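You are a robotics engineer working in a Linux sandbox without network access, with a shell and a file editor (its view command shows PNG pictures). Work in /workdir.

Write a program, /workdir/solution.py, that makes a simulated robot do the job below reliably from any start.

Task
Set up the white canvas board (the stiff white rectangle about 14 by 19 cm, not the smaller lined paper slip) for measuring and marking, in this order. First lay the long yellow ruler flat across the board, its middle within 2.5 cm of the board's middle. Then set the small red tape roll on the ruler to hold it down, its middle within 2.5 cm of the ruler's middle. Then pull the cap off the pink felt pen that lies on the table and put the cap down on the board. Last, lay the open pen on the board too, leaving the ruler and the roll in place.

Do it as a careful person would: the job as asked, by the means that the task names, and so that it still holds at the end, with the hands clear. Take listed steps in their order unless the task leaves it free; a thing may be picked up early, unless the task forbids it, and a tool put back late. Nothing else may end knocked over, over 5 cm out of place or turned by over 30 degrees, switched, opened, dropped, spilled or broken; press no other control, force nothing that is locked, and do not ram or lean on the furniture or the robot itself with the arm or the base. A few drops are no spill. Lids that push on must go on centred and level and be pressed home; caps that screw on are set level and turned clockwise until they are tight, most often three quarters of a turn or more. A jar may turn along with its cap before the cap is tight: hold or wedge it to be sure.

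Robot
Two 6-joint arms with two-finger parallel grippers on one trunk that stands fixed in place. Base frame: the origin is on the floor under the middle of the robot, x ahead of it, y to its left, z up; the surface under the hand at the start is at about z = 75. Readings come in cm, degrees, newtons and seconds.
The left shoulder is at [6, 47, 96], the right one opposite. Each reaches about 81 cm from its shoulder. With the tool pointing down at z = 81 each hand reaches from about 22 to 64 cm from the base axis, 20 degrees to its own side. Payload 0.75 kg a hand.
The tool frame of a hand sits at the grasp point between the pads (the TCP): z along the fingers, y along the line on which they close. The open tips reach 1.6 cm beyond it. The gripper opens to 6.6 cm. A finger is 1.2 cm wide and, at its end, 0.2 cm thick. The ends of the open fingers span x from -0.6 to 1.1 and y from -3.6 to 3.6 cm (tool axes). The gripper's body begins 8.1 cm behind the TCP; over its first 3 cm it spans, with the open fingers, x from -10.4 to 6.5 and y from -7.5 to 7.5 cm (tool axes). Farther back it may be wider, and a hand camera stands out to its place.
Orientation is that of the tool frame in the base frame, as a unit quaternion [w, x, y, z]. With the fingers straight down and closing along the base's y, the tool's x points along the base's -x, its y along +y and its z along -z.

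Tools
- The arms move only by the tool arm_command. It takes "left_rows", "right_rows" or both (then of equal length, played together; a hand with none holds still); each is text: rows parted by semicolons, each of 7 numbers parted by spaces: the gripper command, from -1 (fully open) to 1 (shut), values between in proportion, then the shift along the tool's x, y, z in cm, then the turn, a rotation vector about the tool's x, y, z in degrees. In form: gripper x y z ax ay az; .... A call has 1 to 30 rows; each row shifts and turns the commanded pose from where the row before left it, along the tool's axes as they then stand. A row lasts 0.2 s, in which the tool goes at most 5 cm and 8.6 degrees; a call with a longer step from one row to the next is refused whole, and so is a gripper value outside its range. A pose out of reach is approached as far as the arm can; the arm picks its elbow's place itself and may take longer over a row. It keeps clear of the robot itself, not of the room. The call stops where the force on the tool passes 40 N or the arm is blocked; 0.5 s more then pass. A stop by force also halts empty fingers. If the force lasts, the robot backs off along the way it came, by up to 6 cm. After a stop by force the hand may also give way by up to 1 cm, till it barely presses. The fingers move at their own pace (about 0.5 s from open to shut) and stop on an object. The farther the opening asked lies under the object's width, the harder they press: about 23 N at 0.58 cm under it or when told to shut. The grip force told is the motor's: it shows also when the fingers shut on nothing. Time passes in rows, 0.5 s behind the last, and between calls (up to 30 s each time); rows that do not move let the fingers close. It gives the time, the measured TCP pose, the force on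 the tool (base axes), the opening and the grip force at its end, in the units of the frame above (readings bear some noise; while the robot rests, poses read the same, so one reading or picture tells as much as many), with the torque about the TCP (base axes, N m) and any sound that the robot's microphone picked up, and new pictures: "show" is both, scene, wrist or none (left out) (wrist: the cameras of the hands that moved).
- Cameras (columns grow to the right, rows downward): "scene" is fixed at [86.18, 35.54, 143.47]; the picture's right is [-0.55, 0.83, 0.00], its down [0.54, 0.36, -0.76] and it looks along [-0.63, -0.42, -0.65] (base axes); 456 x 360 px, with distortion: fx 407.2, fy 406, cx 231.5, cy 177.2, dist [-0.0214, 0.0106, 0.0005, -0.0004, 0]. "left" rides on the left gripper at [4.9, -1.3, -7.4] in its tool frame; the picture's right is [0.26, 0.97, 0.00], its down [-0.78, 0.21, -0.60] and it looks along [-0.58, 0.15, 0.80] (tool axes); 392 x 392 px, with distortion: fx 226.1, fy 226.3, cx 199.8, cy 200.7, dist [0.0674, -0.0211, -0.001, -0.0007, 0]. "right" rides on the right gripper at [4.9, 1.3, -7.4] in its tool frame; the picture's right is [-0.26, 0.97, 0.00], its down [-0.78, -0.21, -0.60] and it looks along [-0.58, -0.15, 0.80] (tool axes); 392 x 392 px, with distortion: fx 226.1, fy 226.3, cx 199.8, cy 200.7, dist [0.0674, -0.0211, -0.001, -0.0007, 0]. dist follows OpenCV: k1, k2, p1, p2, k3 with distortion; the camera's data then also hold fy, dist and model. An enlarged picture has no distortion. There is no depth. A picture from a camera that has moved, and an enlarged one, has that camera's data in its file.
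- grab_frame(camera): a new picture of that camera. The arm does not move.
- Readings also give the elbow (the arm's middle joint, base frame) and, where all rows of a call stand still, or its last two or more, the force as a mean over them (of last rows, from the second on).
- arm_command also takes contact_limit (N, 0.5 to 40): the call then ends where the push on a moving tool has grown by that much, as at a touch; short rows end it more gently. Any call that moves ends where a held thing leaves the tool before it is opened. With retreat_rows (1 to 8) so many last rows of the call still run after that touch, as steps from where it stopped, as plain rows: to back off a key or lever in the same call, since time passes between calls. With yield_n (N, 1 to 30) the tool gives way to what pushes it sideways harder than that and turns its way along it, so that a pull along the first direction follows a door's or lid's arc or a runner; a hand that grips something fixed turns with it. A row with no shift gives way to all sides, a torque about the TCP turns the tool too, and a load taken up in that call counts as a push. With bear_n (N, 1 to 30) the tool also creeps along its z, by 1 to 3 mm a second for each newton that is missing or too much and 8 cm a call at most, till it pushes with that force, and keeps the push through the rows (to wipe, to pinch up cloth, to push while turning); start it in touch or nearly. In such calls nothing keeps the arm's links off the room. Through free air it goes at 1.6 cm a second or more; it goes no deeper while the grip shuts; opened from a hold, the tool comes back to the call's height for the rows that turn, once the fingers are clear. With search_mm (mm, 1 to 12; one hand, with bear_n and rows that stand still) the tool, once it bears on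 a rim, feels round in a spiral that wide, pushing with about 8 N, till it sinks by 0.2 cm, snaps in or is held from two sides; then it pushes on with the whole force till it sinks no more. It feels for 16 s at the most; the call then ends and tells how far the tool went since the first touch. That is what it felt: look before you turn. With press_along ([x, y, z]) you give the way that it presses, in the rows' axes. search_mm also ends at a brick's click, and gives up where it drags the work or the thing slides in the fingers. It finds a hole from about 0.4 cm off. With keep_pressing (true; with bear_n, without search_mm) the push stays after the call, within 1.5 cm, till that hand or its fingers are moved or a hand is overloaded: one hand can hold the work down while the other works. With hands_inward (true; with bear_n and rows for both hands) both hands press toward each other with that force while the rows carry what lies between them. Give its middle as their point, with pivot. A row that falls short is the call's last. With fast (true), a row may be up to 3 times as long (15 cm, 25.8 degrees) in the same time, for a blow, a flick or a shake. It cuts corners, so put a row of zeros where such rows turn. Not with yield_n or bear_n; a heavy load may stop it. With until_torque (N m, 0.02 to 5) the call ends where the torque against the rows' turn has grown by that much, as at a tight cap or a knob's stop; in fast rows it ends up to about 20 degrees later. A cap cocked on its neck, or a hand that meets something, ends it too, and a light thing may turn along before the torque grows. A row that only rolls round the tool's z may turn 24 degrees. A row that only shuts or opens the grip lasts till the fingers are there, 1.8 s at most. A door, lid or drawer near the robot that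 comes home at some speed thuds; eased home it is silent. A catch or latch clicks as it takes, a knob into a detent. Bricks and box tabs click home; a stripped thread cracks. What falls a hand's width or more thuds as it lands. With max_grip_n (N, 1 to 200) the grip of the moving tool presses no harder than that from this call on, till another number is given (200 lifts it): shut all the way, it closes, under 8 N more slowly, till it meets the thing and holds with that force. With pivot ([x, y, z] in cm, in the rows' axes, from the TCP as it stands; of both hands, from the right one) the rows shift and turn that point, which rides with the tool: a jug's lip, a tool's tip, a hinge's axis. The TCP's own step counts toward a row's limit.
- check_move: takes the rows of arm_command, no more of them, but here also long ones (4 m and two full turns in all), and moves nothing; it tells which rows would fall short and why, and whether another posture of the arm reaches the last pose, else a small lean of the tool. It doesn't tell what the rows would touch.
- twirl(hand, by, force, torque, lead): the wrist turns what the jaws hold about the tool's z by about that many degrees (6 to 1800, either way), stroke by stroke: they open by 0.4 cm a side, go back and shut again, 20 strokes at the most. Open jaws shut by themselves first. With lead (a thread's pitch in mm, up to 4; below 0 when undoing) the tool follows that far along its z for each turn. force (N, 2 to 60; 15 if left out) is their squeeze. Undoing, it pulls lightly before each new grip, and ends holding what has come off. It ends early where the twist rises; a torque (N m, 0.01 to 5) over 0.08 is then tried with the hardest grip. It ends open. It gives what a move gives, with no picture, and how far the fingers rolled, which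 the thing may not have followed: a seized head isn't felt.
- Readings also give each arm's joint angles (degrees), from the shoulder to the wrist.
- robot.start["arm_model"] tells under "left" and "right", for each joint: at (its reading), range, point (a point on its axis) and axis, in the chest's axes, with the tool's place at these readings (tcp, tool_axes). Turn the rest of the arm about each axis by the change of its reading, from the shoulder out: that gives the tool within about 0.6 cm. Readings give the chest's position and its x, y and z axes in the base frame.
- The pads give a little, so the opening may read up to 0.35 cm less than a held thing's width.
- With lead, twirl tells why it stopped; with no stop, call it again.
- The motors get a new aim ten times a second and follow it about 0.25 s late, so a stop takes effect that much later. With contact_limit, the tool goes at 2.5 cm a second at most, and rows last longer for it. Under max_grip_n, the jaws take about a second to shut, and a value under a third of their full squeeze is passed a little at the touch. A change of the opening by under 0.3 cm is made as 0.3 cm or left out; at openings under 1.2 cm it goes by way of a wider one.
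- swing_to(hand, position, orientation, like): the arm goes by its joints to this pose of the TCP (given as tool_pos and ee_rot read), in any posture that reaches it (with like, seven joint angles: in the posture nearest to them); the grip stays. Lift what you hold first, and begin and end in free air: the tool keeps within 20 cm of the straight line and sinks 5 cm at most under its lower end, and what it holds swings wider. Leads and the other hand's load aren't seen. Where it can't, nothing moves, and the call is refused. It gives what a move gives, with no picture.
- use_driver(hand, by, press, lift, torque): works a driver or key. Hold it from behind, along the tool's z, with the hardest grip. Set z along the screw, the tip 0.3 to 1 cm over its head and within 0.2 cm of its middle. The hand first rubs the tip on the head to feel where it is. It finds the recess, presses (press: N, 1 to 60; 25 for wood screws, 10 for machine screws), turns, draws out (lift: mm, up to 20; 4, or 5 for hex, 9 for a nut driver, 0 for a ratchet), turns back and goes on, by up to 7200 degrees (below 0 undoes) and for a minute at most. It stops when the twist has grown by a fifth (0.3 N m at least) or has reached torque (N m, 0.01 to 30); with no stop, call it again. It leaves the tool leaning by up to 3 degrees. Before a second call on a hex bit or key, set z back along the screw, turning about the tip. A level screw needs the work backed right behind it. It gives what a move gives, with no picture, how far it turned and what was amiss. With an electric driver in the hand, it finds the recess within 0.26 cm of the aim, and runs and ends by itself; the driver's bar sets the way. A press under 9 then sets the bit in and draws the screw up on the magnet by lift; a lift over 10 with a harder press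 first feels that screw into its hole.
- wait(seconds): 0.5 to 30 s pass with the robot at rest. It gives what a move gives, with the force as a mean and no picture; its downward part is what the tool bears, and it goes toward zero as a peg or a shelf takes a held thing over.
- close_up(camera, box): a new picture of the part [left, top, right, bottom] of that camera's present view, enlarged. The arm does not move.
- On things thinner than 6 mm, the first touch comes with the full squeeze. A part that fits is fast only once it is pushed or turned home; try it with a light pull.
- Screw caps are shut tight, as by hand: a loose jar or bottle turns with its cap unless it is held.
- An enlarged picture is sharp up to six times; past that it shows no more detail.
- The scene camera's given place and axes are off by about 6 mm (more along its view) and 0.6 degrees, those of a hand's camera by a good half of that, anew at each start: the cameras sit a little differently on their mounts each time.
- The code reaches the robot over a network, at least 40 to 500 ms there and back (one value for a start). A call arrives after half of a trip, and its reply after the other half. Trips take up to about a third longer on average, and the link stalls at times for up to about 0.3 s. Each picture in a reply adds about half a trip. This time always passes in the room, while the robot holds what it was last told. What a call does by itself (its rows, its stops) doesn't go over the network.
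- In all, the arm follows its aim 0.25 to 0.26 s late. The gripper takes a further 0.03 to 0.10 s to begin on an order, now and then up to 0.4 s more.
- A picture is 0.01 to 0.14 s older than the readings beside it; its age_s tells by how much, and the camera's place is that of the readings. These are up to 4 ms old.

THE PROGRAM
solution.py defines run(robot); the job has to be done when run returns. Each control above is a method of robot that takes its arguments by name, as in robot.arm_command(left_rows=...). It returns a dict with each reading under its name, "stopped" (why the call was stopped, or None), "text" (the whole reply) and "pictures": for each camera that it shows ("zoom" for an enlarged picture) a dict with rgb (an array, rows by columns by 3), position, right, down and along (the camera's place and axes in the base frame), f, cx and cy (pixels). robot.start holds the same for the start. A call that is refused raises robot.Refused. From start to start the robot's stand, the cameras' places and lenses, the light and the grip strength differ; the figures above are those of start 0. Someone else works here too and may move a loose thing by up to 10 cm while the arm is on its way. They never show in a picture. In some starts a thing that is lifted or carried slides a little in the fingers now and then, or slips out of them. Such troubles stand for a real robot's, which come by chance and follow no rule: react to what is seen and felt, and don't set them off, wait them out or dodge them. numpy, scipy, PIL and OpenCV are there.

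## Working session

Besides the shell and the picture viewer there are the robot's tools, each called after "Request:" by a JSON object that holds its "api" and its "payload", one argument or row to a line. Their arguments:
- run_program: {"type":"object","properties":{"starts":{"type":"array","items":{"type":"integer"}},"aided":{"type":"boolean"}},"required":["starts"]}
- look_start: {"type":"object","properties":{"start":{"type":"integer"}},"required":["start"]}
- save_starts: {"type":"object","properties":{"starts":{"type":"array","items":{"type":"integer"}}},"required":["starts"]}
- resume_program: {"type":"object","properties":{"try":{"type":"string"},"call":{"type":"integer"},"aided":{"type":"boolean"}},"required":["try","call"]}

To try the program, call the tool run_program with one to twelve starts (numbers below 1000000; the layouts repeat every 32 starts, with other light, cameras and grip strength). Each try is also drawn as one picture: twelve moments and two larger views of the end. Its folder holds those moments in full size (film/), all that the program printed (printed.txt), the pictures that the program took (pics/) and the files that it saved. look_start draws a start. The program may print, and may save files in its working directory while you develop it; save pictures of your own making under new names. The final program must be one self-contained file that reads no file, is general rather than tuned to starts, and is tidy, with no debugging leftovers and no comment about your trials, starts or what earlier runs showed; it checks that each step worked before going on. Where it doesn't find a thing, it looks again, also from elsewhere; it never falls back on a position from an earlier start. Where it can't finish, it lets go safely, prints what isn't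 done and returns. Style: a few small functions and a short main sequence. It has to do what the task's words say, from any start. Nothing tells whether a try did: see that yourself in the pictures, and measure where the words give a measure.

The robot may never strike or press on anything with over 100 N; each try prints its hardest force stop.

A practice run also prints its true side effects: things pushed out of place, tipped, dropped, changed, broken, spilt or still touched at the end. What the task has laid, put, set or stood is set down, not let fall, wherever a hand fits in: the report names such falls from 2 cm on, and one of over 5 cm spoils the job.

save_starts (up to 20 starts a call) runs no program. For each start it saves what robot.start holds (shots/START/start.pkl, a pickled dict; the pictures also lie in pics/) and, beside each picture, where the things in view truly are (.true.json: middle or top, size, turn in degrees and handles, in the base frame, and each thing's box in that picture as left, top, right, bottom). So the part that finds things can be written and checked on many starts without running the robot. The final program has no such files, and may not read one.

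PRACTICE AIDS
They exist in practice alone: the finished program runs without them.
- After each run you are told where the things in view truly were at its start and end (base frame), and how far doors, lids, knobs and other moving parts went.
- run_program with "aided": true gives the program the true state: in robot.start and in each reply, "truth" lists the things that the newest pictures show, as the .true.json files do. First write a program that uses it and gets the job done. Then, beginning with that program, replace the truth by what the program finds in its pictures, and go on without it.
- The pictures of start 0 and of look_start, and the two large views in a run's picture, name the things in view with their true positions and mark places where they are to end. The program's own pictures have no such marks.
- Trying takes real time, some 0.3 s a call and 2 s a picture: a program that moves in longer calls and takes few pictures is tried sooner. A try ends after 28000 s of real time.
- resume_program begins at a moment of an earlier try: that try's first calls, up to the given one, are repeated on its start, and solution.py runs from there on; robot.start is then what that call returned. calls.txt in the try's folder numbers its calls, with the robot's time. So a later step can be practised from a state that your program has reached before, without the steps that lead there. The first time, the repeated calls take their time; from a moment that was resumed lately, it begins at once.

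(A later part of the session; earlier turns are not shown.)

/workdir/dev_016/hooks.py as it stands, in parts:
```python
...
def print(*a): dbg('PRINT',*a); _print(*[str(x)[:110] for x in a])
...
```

View /workdir/dev/t.png

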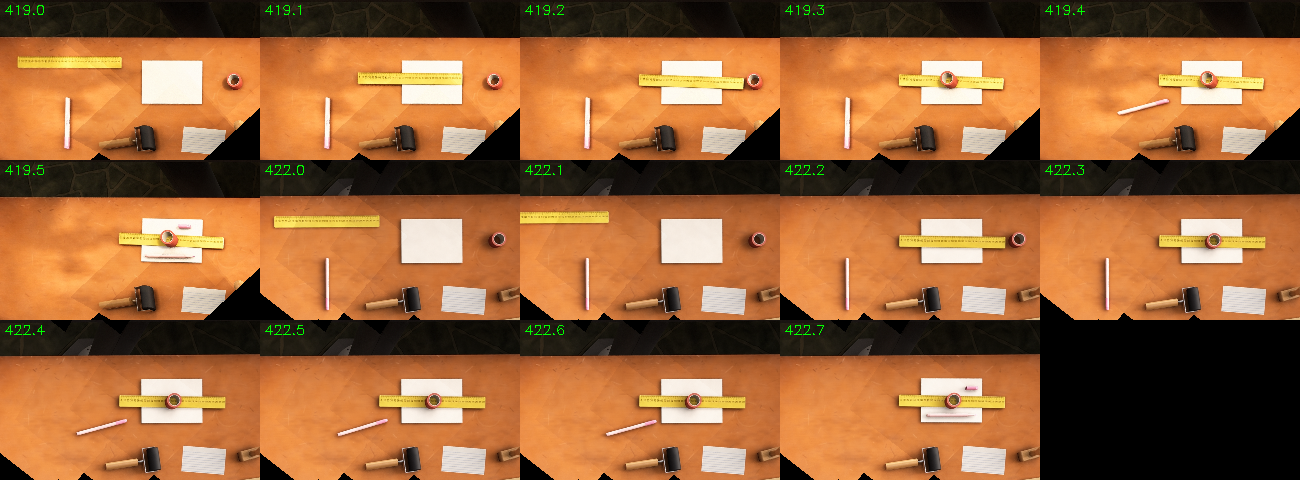

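```bash
cd /workdir && grep -v -E "close_up|grab_frame" runs/022_start419/calls.txt | cut -c1-220 | head -150
```

```text
1 5.9 s arm_command
2 11.5 s arm_command
14 26.2 s check_move
15 26.5 s check_move
16 33.3 s arm_command
17 35.0 s arm_command
19 41.5 s arm_command
20 43.7 s arm_command
23 45.8 s check_move
24 47.4 s arm_command
25 49.5 s arm_command
28 51.1 s check_move
29 53.2 s arm_command
30 55.1 s arm_command
31 56.3 s arm_command
32 57.5 s arm_command
33 59.6 s arm_command
34 62.4 s arm_command
35 62.6 s check_move
36 68.1 s arm_command
37 70.5 s arm_command
38 72.6 s arm_command
39 75.6 s arm_command
40 77.4 s arm_command
41 84.2 s arm_command
42 85.8 s arm_command
43 87.5 s arm_command
55 97.0 s check_move
56 97.3 s check_move
57 104.1 s arm_command
58 105.1 s arm_command
60 109.2 s arm_command
61 111.3 s arm_command
64 114.5 s check_move
65 116.1 s arm_command
66 118.3 s arm_command
69 120.4 s check_move
70 122.4 s arm_command
71 124.2 s arm_command
72 125.4 s arm_command
73 126.5 s arm_command
74 127.7 s arm_command
75 129.0 s arm_command
76 131.3 s arm_command
77 134.1 s arm_command
78 134.4 s check_move
79 137.2 s arm_command
80 139.8 s arm_command
81 142.0 s arm_command
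82 145.2 s arm_command
83 147.0 s arm_command
84 153.8 s arm_command
85 154.7 s arm_command
86 156.5 s arm_command
98 168.6 s check_move
99 168.9 s check_move
100 175.8 s arm_command
101 176.9 s arm_command
103 181.8 s arm_command
104 184.0 s arm_command
107 186.0 s check_move
108 187.4 s arm_command
109 189.6 s arm_command
112 191.1 s check_move
113 193.1 s arm_command
114 195.1 s arm_command
115 196.3 s arm_command
116 197.7 s arm_command
117 199.8 s arm_command
118 202.9 s arm_command
119 203.2 s check_move
120 207.4 s arm_command
123 209.5 s check_move
124 211.5 s arm_command
125 213.5 s arm_command
126 214.6 s arm_command
127 215.8 s arm_command
128 217.0 s arm_command
129 219.8 s arm_command
130 222.0 s arm_command
131 225.0 s arm_command
132 227.2 s arm_command
133 233.9 s arm_command
134 235.2 s arm_command
135 236.7 s arm_command
147 253.0 s check_move
148 253.3 s check_move
149 259.5 s arm_command
150 261.6 s arm_command
153 264.0 s check_move
154 265.5 s arm_command
155 267.7 s arm_command
158 269.4 s check_move
159 271.4 s arm_command
160 273.2 s arm_command
161 274.4 s arm_command
162 275.6 s arm_command
163 276.7 s arm_command
164 278.5 s arm_command
165 281.5 s arm_command
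166 281.9 s check_move
167 288.8 s arm_command
168 290.6 s arm_command
170 291.7 s check_move
171 293.9 s arm_command
172 295.9 s arm_command
173 297.1 s arm_command
174 298.2 s arm_command
175 299.4 s arm_command
176 300.6 s arm_command
177 302.8 s arm_command
178 305.1 s arm_command
179 308.0 s arm_command
180 310.4 s arm_command
181 317.2 s arm_command
182 319.2 s arm_command
194 342.0 s arm_command
195 343.8 s arm_command
196 346.0 s arm_command
199 348.0 s check_move
200 349.6 s arm_command
201 351.8 s arm_command
204 353.4 s check_move
205 355.4 s arm_command
206 357.2 s arm_command
207 358.3 s arm_command
208 359.5 s arm_command
209 360.7 s arm_command
210 362.9 s arm_command
211 369.7 s arm_command
212 372.5 s arm_command
213 374.6 s arm_command
216 376.5 s check_move
217 378.1 s arm_command
218 380.2 s arm_command
221 381.6 s check_move
222 383.6 s arm_command
223 385.6 s arm_command
224 386.8 s arm_command
225 388.0 s arm_command
226 389.2 s arm_command
227 391.2 s arm_command
228 393.2 s arm_command
229 395.1 s arm_command
230 397.7 s arm_command
231 400.3 s arm_command
232 403.9 s arm_command
233 405.3 s arm_command
234 407.1 s arm_command
235 409.0 s check_move
```

```bash
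cd /workdir && sed -n 820,1144p solution.py
```

```text
        goal = best_goal(desk, kind, grip, goals)[1]
        if goal is None or grip.arm.can_follow(*via, *grip.descent(goal, CARRY)):
            return goal
        goals = [(cost, spot) for cost, spot in goals
                 if spot.xy[0] > goal.xy[0] + 0.5 or abs(wrap(spot.yaw - goal.yaw)) > 40]
    return None


def best_grip(desk, kind, grips, goals):
    """The grip with which a thing is best brought to one of the goals, or None."""
    spot, plans = desk.spots[kind], []
    for grip in grips:
        cost = awkwardness(desk, kind, grip, spot) + (grip.shift / 7) ** 2 + (grip.lean / 45) ** 2
        if cost < np.inf:
            plans.append((cost + best_goal(desk, kind, grip, goals)[0], grip))
    for cost, grip in sorted(plans, key=lambda plan: plan[0])[:20]:
        down = grip.descent(spot)
        if cost < np.inf and grip.arm.can_follow(*down) and goal_in_reach(desk, kind, grip, goals, down):
            return grip
    return None


def free_goals(desk, kind, spots, wanted):
    """Those of the spots that have room for the thing, each with its cost."""
    rooms = (desk.room(spot.footprint(kind), spot.floor, kind, *desk.joined_to(kind)) for spot in spots)
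    return [(crowding(room, wanted), spot) for room, spot in zip(rooms, spots) if room > 0]


def nearby_goals(desk, kind, xs, ys):
    """Free spots on the table, shifted by so much from where the thing lies."""
    start = desk.spots[kind]
    goals = free_goals(desk, kind, [Spot(start.xy + shift, start.yaw, TABLE) for shift in product(xs, ys)], 3.0)
    return [(cost + np.linalg.norm(spot.xy - start.xy) / 10, spot) for cost, spot in goals]


def ruler_goals(desk):
    board = desk.spots[BOARD]
    goals = []
    for shift, turn, flip in product((0, -0.6, 0.6), (0, -8, 8, -16, 16, -30, 30), (0, 180)):
        spot = Spot(board.point(shift), board.yaw + turn + flip, TABLE + BOARD.height)
        cost = crowding(desk.room(spot.footprint(RULER), spot.floor, RULER), 1.5)
        goals.append((cost + 0.3 * abs(shift) + (turn / 6) ** 2, spot))
    return goals


def roll_goals(desk):
    ruler = desk.spots[RULER]
    return [(0.0, Spot(ruler.xy, yaw, ruler.floor + RULER.height)) for yaw in range(-90, 91, 30)]


def board_goals(desk, kind, alongs, turns):
    """Spots on the bare board with room from its edges and from all that is on it."""
    board, goals = desk.spots[BOARD], []
    for along, across, side, turn in product(alongs, np.arange(2.6, 5.6, 0.3), (1, -1), turns):
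        spot = Spot(board.point(along, side * across), board.yaw + turn, TABLE + BOARD.height)
        places = spot.footprint(kind)
        room = min(desk.room(places, spot.floor, kind), -board.gap(BOARD, places).max())
        if room > 0:
            goals.append((crowding(room, 2.0), spot))
    return goals


def pen_goals(desk):
    turns = [flip + turn for flip in (0, 180) for turn in (0, -4, 4, -8, 8, -15, 15)]
    return board_goals(desk, PEN, (-1.0, -0.5, 0.0, 0.5, 1.0), turns)


def cap_goals(desk):
    """Spots for the cap, each with the added cost of what it leaves for the pen beyond the ruler."""
    goals = board_goals(desk, CAP, (-6.4, -5.2, -4.0, 4.0, 5.2, 6.4), range(0, 360, 15))
    places = np.reshape([spot.footprint(CAP) for _, spot in goals], (len(goals), len(outline(CAP)[0]), 2))
    rest = np.full(len(goals), 20.0)
    for cost, pen in pen_goals(desk):
        if pen.xy[0] > desk.spots[RULER].xy[0] and pen_grip(desk).arm.strain(*pen_grip(desk).pose(pen)) < 2:
            fingers = np.linalg.norm(places - pen.point(pen_grip(desk).shift), axis=2).min(1)
            rest = np.minimum(rest, cost + crowding(pen.gap(PEN, places).min(1), 2.0) + crowding(fingers, 5.0))
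    return [(cost + more, spot) for (cost, spot), more in zip(goals, rest)]


def pen_grip(desk):
    return Grip(desk.right, -4.8, 0, 35)


def cap_grip(desk):
    return Grip(desk.left, 0.2, 180, 35)


def meeting_cost(desk, pen):
    """How ill a spot of the shut pen suits the right hand holding it while the left pulls at its cap."""
    cost = awkwardness(desk, PEN, pen_grip(desk), pen)
    for pull, lift in ((0, 0), (PULL / 2, 1), (PULL, 1)):
        if cost < np.inf:
            cost += awkwardness(desk, CAP, cap_grip(desk), Spot(pen.point(CAP_AT + pull), pen.yaw, pen.floor + lift))
    return cost


def meeting_goals(desk):
    spots = [Spot(np.array([x, y], float), yaw, TABLE)
             for x, y, yaw in product(range(28, 50, 2), range(-22, 0, 2), (75, 90, 105, 120))]
    return [(cost + meeting_cost(desk, spot), spot) for cost, spot in free_goals(desk, PEN, spots, 3.0)]


# ---------------------------------------------------------------- handling

def make_sure_held(arm, kind):
    if not kind.width - 0.55 < arm.width < kind.width + 0.4:
        raise Trouble(f"the {kind.name} is not in the {arm.side} hand")


def approach(desk, kind, grip, opening):
    """Come to just over a thing with this opening, looking twice on the way down."""
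    arm = grip.arm
    arm.move(*grip.pose(desk.spots[kind], HIGH))
    for lift in (7.5, 3.0):
        arm.move(*grip.pose(desk.spots[kind], lift), 1.5)
        if desk.check(kind, arm) > 2.5:
            raise Trouble(f"the {kind.name} has been moved")
        if not arm.can_follow(grip.pose(desk.spots[kind])):
            raise Trouble(f"the {arm.side} hand can't get down to the {kind.name} this way")
        if arm.opening != opening:
            arm.set_opening(opening)
    if not arm.fixes:
        raise Trouble(f"the {arm.side} hand's true place is not known")


def take(desk, kind, grip):
    """Grip a thing where it lies."""
    arm = grip.arm
    desk.misses.append(grip.pose(desk.spots[kind]))
    approach(desk, kind, grip, kind.width + 2 * GAP)
    if arm.lower(*grip.pose(desk.spots[kind])) > 0.6:
        raise Trouble(f"something is in the way beside the {kind.name}")
    arm.set_opening(kind.width + GAP, kind.width + 0.3, 0)
    make_sure_held(arm, kind)
    desk.misses.pop()
    desk.held[arm] = kind, grip


def carry(desk, kind, grip, base, goals):
    """Carry a held thing low to the best of the goals on base (None: the table) and rest it there."""
    arm = grip.arm
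    arm.shift((desk.spots[kind].floor + CARRY + 0.3 - arm.pose()[0][2]) * UP, 0.7)
    for _ in range(3):
        goal = goal_in_reach(desk, kind, grip, goals(desk))
        if goal is None:
            break
        make_sure_held(arm, kind)
        arm.move(*grip.pose(goal._replace(floor=TABLE), CARRY), 2.0)
        if base is None:
            arm.look()
        if (base is None or desk.check(base, arm) < 0.6) and arm.can_follow(grip.pose(goal)):
            make_sure_held(arm, kind)
            arm.lower(*grip.pose(goal))
            desk.spots[kind] = goal
            return
    raise Trouble(f"there is no place for the {kind.name}")


def rise(arm):
    arm.shift(1.5 * UP, 0.5, free=False)
    arm.shift(6 * UP)


def release(desk, arm):
    """Open the fingers a little and rise."""
    desk.held.pop(arm, None)
    arm.set_opening(*np.minimum(arm.width + np.array([0.0, 0.5, 1.0, 1.6]), WIDE))
    rise(arm)


def bring(desk, kind, base, goals):
    """Pick a thing up, put it at one of the goals and let go; one too near the trunk is only drawn out."""
    grip = best_grip(desk, kind, any_grips(desk, kind), goals(desk))
    if grip is None and kind is RULER:
        return draw_out(desk)
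    if grip is None:
        raise Trouble(f"no hand reaches the {kind.name}")
    if base is not None:      # the hand finds its true pose over the goal best while it is still empty
        grip.arm.move(*grip.pose(best_goal(desk, kind, grip, goals(desk))[1], HIGH))
        grip.arm.look()
    take(desk, kind, grip)
    carry(desk, kind, grip, base, goals)
    release(desk, grip.arm)


def draw_out(desk):
    """Slide the ruler away from the trunk with the fingertips resting on it."""
    goals = nearby_goals(desk, RULER, [max(30 - desk.spots[RULER].xy[0], 3)], range(-9, 10, 3))
    grip = best_grip(desk, RULER, [Grip(*choice) for choice in product(desk.arms, [0], (90, 270), (-20, -35))], goals)
    if grip is None:
        raise Trouble("no hand reaches the ruler")
    approach(desk, RULER, grip, 4.0)
    start = desk.spots[RULER]
    start = start._replace(xy=start.xy - [0.6, 0])    # leaning fingertips touch with their far corners
    left = grip.arm.lower(*grip.pose(start, RULER.height))
    for spot in (start, best_goal(desk, RULER, grip, goals)[1]):
        grip.arm.move(*grip.pose(spot, RULER.height + left - 0.2), 0.5, free=False)
    rise(grip.arm)


def clear_hands(desk):
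    """Set down whatever the hands still hold and take them out of the way."""
    for arm, (kind, grip) in desk.held.items():
        place, axes = arm.pose()
        spot = Spot(place[:2], yaw_of(axes) - grip.turn, desk.support(place[:2], kind))
        desk.spots[kind] = spot = spot._replace(xy=spot.point(-grip.shift))
        if arm.width > kind.width / 2:
            with suppress(Trouble):
                arm.lower(*grip.pose(spot))
    for arm in desk.arms:
        with suppress(Trouble):
            if arm.opening == 0:
                release(desk, arm)
        arm.park()


# ---------------------------------------------------------------- the job

def off_middle(desk, kind, base):
    return np.linalg.norm(desk.spots[kind].xy - desk.spots[base].xy)


def roll_is_on(desk, spot):
    """Whether the roll lies on the ruler's outline at this spot."""
    return ROLL in desk.spots and spot.gap(RULER, desk.spots[ROLL].xy) < ROLL.width / 2


def ruler_is_laid(desk):
    return off_middle(desk, RULER, BOARD) < (2.1 if roll_is_on(desk, desk.spots[RULER]) else 1.4)


def lay_ruler(desk):
    board = desk.spots[BOARD]
    if roll_is_on(desk, desk.spots[RULER]) or roll_is_on(desk, board):
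        goals = nearby_goals(desk, ROLL, range(-15, 16, 3), range(-24, 25, 3))
        bring(desk, ROLL, None, lambda desk: [(cost, spot) for cost, spot in goals if board.gap(RULER, spot.xy) > 5])
    else:
        bring(desk, RULER, BOARD, ruler_goals)


def is_on_board(kind, desk):
    board, ruler, spot = (desk.spots[k] for k in (BOARD, RULER, kind))
    places = spot.footprint(kind)
    return (board.gap(BOARD, spot.xy) < -0.4 and board.gap(BOARD, places).max() < kind.length / 6
            and ruler.gap(RULER, places).min() > -0.5)


def is_at_good_goal(spot, goals):
    least = min([cost for cost, _ in goals] + [50])
    return any(cost < least + 3 and np.linalg.norm(goal.xy - spot.xy) < 1.5 and abs(wrap(goal.yaw - spot.yaw)) < 8
               for cost, goal in goals)


def pull_apart(desk, hold, pull):
    """Take the shut pen in one hand and its cap in the other, lift them a little and pull the cap off."""
    take(desk, PEN, hold)
    pen = desk.spots[PEN]
    desk.spots[CAP] = pen._replace(xy=pen.point(CAP_AT))
    take(desk, CAP, pull)
    poses = {grip.arm: grip.arm.pose() for grip in (hold, pull)}
    for lift, (arm, (place, axes)) in product((LIFT / 2, LIFT), poses.items()):
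        arm.move(place + lift * UP, axes, 0.5, free=False)
    desk.pulled = True
    place, axes = poses[pull.arm]
    pull.arm.move(place + np.r_[PULL * heading(pen.yaw), LIFT], axes, 1.0, free=False)
    hold.arm.set_opening(0)
    make_sure_held(hold.arm, PEN)


def uncap(desk):
    """Lay the pen where both hands reach it, or, if it lies so, pull the cap off and put both on the board."""
    if not desk.joined_to(PEN):
        raise Trouble("the pen is not seen clearly")
    pen, hold, pull = desk.spots[PEN], pen_grip(desk), cap_grip(desk)
    desk.spots[PEN] = pen._replace(yaw=pen.yaw + 180 * (pen.local(desk.spots[CAP].xy)[0] < 0))
    goals = meeting_goals(desk)
    if not is_at_good_goal(desk.spots[PEN], goals):
        return bring(desk, PEN, None, lambda desk: goals)
    pull_apart(desk, hold, pull)
    carry(desk, CAP, pull, BOARD, cap_goals)
    release(desk, pull.arm)
    desk.check(CAP, pull.arm)
    pull.arm.park()
    if is_on_board(CAP, desk):
        carry(desk, PEN, hold, BOARD, pen_goals)
        release(desk, hold.arm)


Step = namedtuple("Step", "words things is_done do")
STEPS = (
    Step("lay the ruler across the board", (BOARD, RULER, ROLL), ruler_is_laid, lay_ruler),
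    Step("set the roll on the ruler", (), lambda desk: off_middle(desk, ROLL, RULER) < 1.4,
         lambda desk: bring(desk, ROLL, RULER, roll_goals)),
    Step("pull the cap off", (CAP, PEN), lambda desk: desk.pulled and not desk.joined_to(PEN), uncap),
    Step("put the cap on the board", (), partial(is_on_board, CAP), lambda desk: bring(desk, CAP, BOARD, cap_goals)),
    Step("lay the pen on the board", (), partial(is_on_board, PEN), lambda desk: bring(desk, PEN, BOARD, pen_goals)))


def open_steps(desk):
    """Clear the hands, look at the table and give the steps from the first that is not seen to be done."""
    clear_hands(desk)
    desk.survey()
    for index, step in enumerate(STEPS):
        if not all(kind in desk.spots or desk.seek(kind) for kind in step.things) or not step.is_done(desk):
            return STEPS[index:]
    return ()


def run(robot):
    desk, steps = Desk(robot), STEPS
    for _ in range(ROUNDS):
        try:
            steps = open_steps(desk)
            if not steps:
                return
            missing = [kind.name for kind in steps[0].things if kind not in desk.spots]
            if missing:
                raise Trouble(f"the {missing[0]} is nowhere to be seen")
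            steps[0].do(desk)
        except (Trouble, robot.Refused) as trouble:
            print(f"looking again: {trouble}")
    with suppress(Trouble, robot.Refused):
        steps = open_steps(desk)
    for step in steps:
        print("not done:", step.words)
```

```bash
cd /workdir && python3 - <<'E'
import glob
from PIL import Image
fs=sorted(glob.glob('runs/022_start413/pics/*_zoom.png'),key=lambda f:int(f.split('/')[-1].split('_')[0]))[-10:]
ims=[Image.open(f).convert('RGB') for f in fs]
print([i.size for i in ims])
w,h=ims[0].size
o=Image.new('RGB',(w*3,h*2))
for k,i in enumerate(ims[:6]): o.paste(i.resize((w,h)),(w*(k%3),h*(k//3)))
o.thumbnail((1800,1400)); o.save('dev/end413.png')
E
cmp solution.py runs/022_start413/solution.py && echo "solution is the one tried"; grep -n -i -E "truth|pickle|open\(|imwrite|\.save\(" solution.py
```

```text
[(456, 360), (456, 360), (456, 360), (456, 360), (456, 360), (456, 360), (456, 360), (456, 360), (456, 360), (456, 360)]
solution is the one tried
453:        """The shift and turn from the readings to the truth, from the fixes so far."""
```

View /workdir/dev/end413.png

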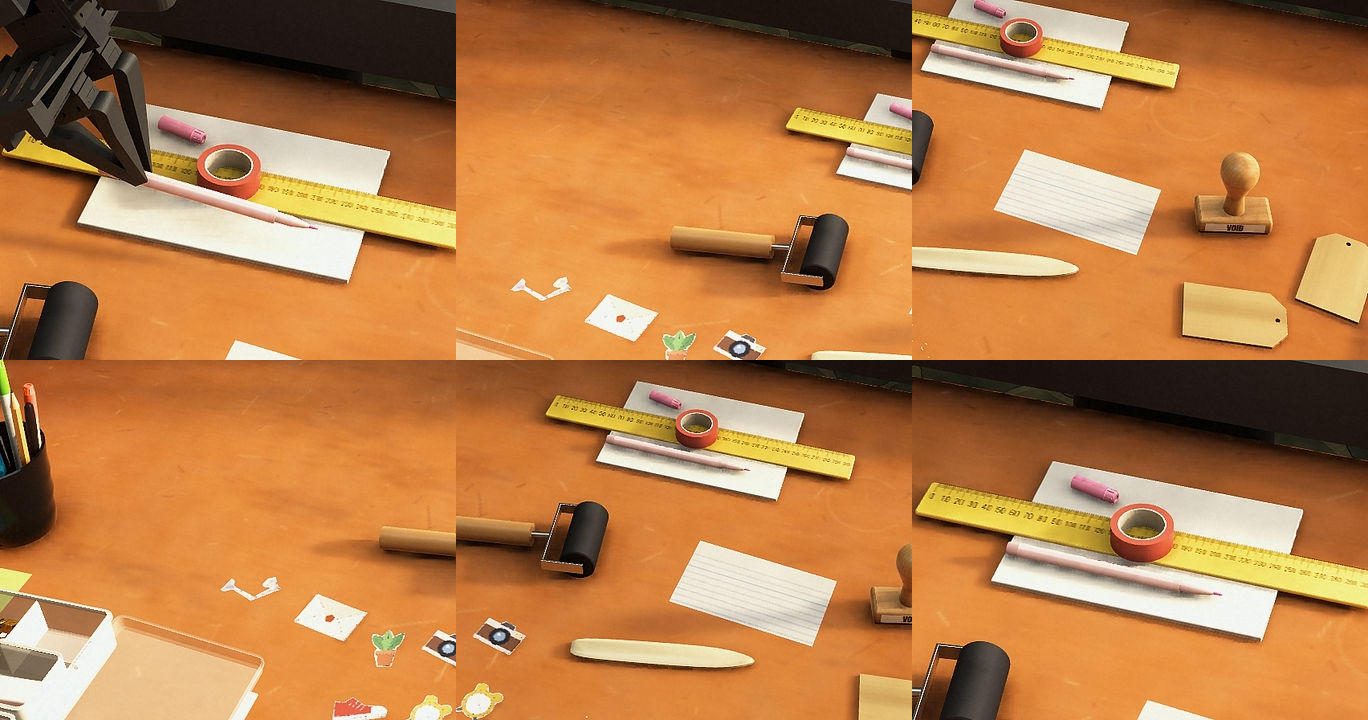

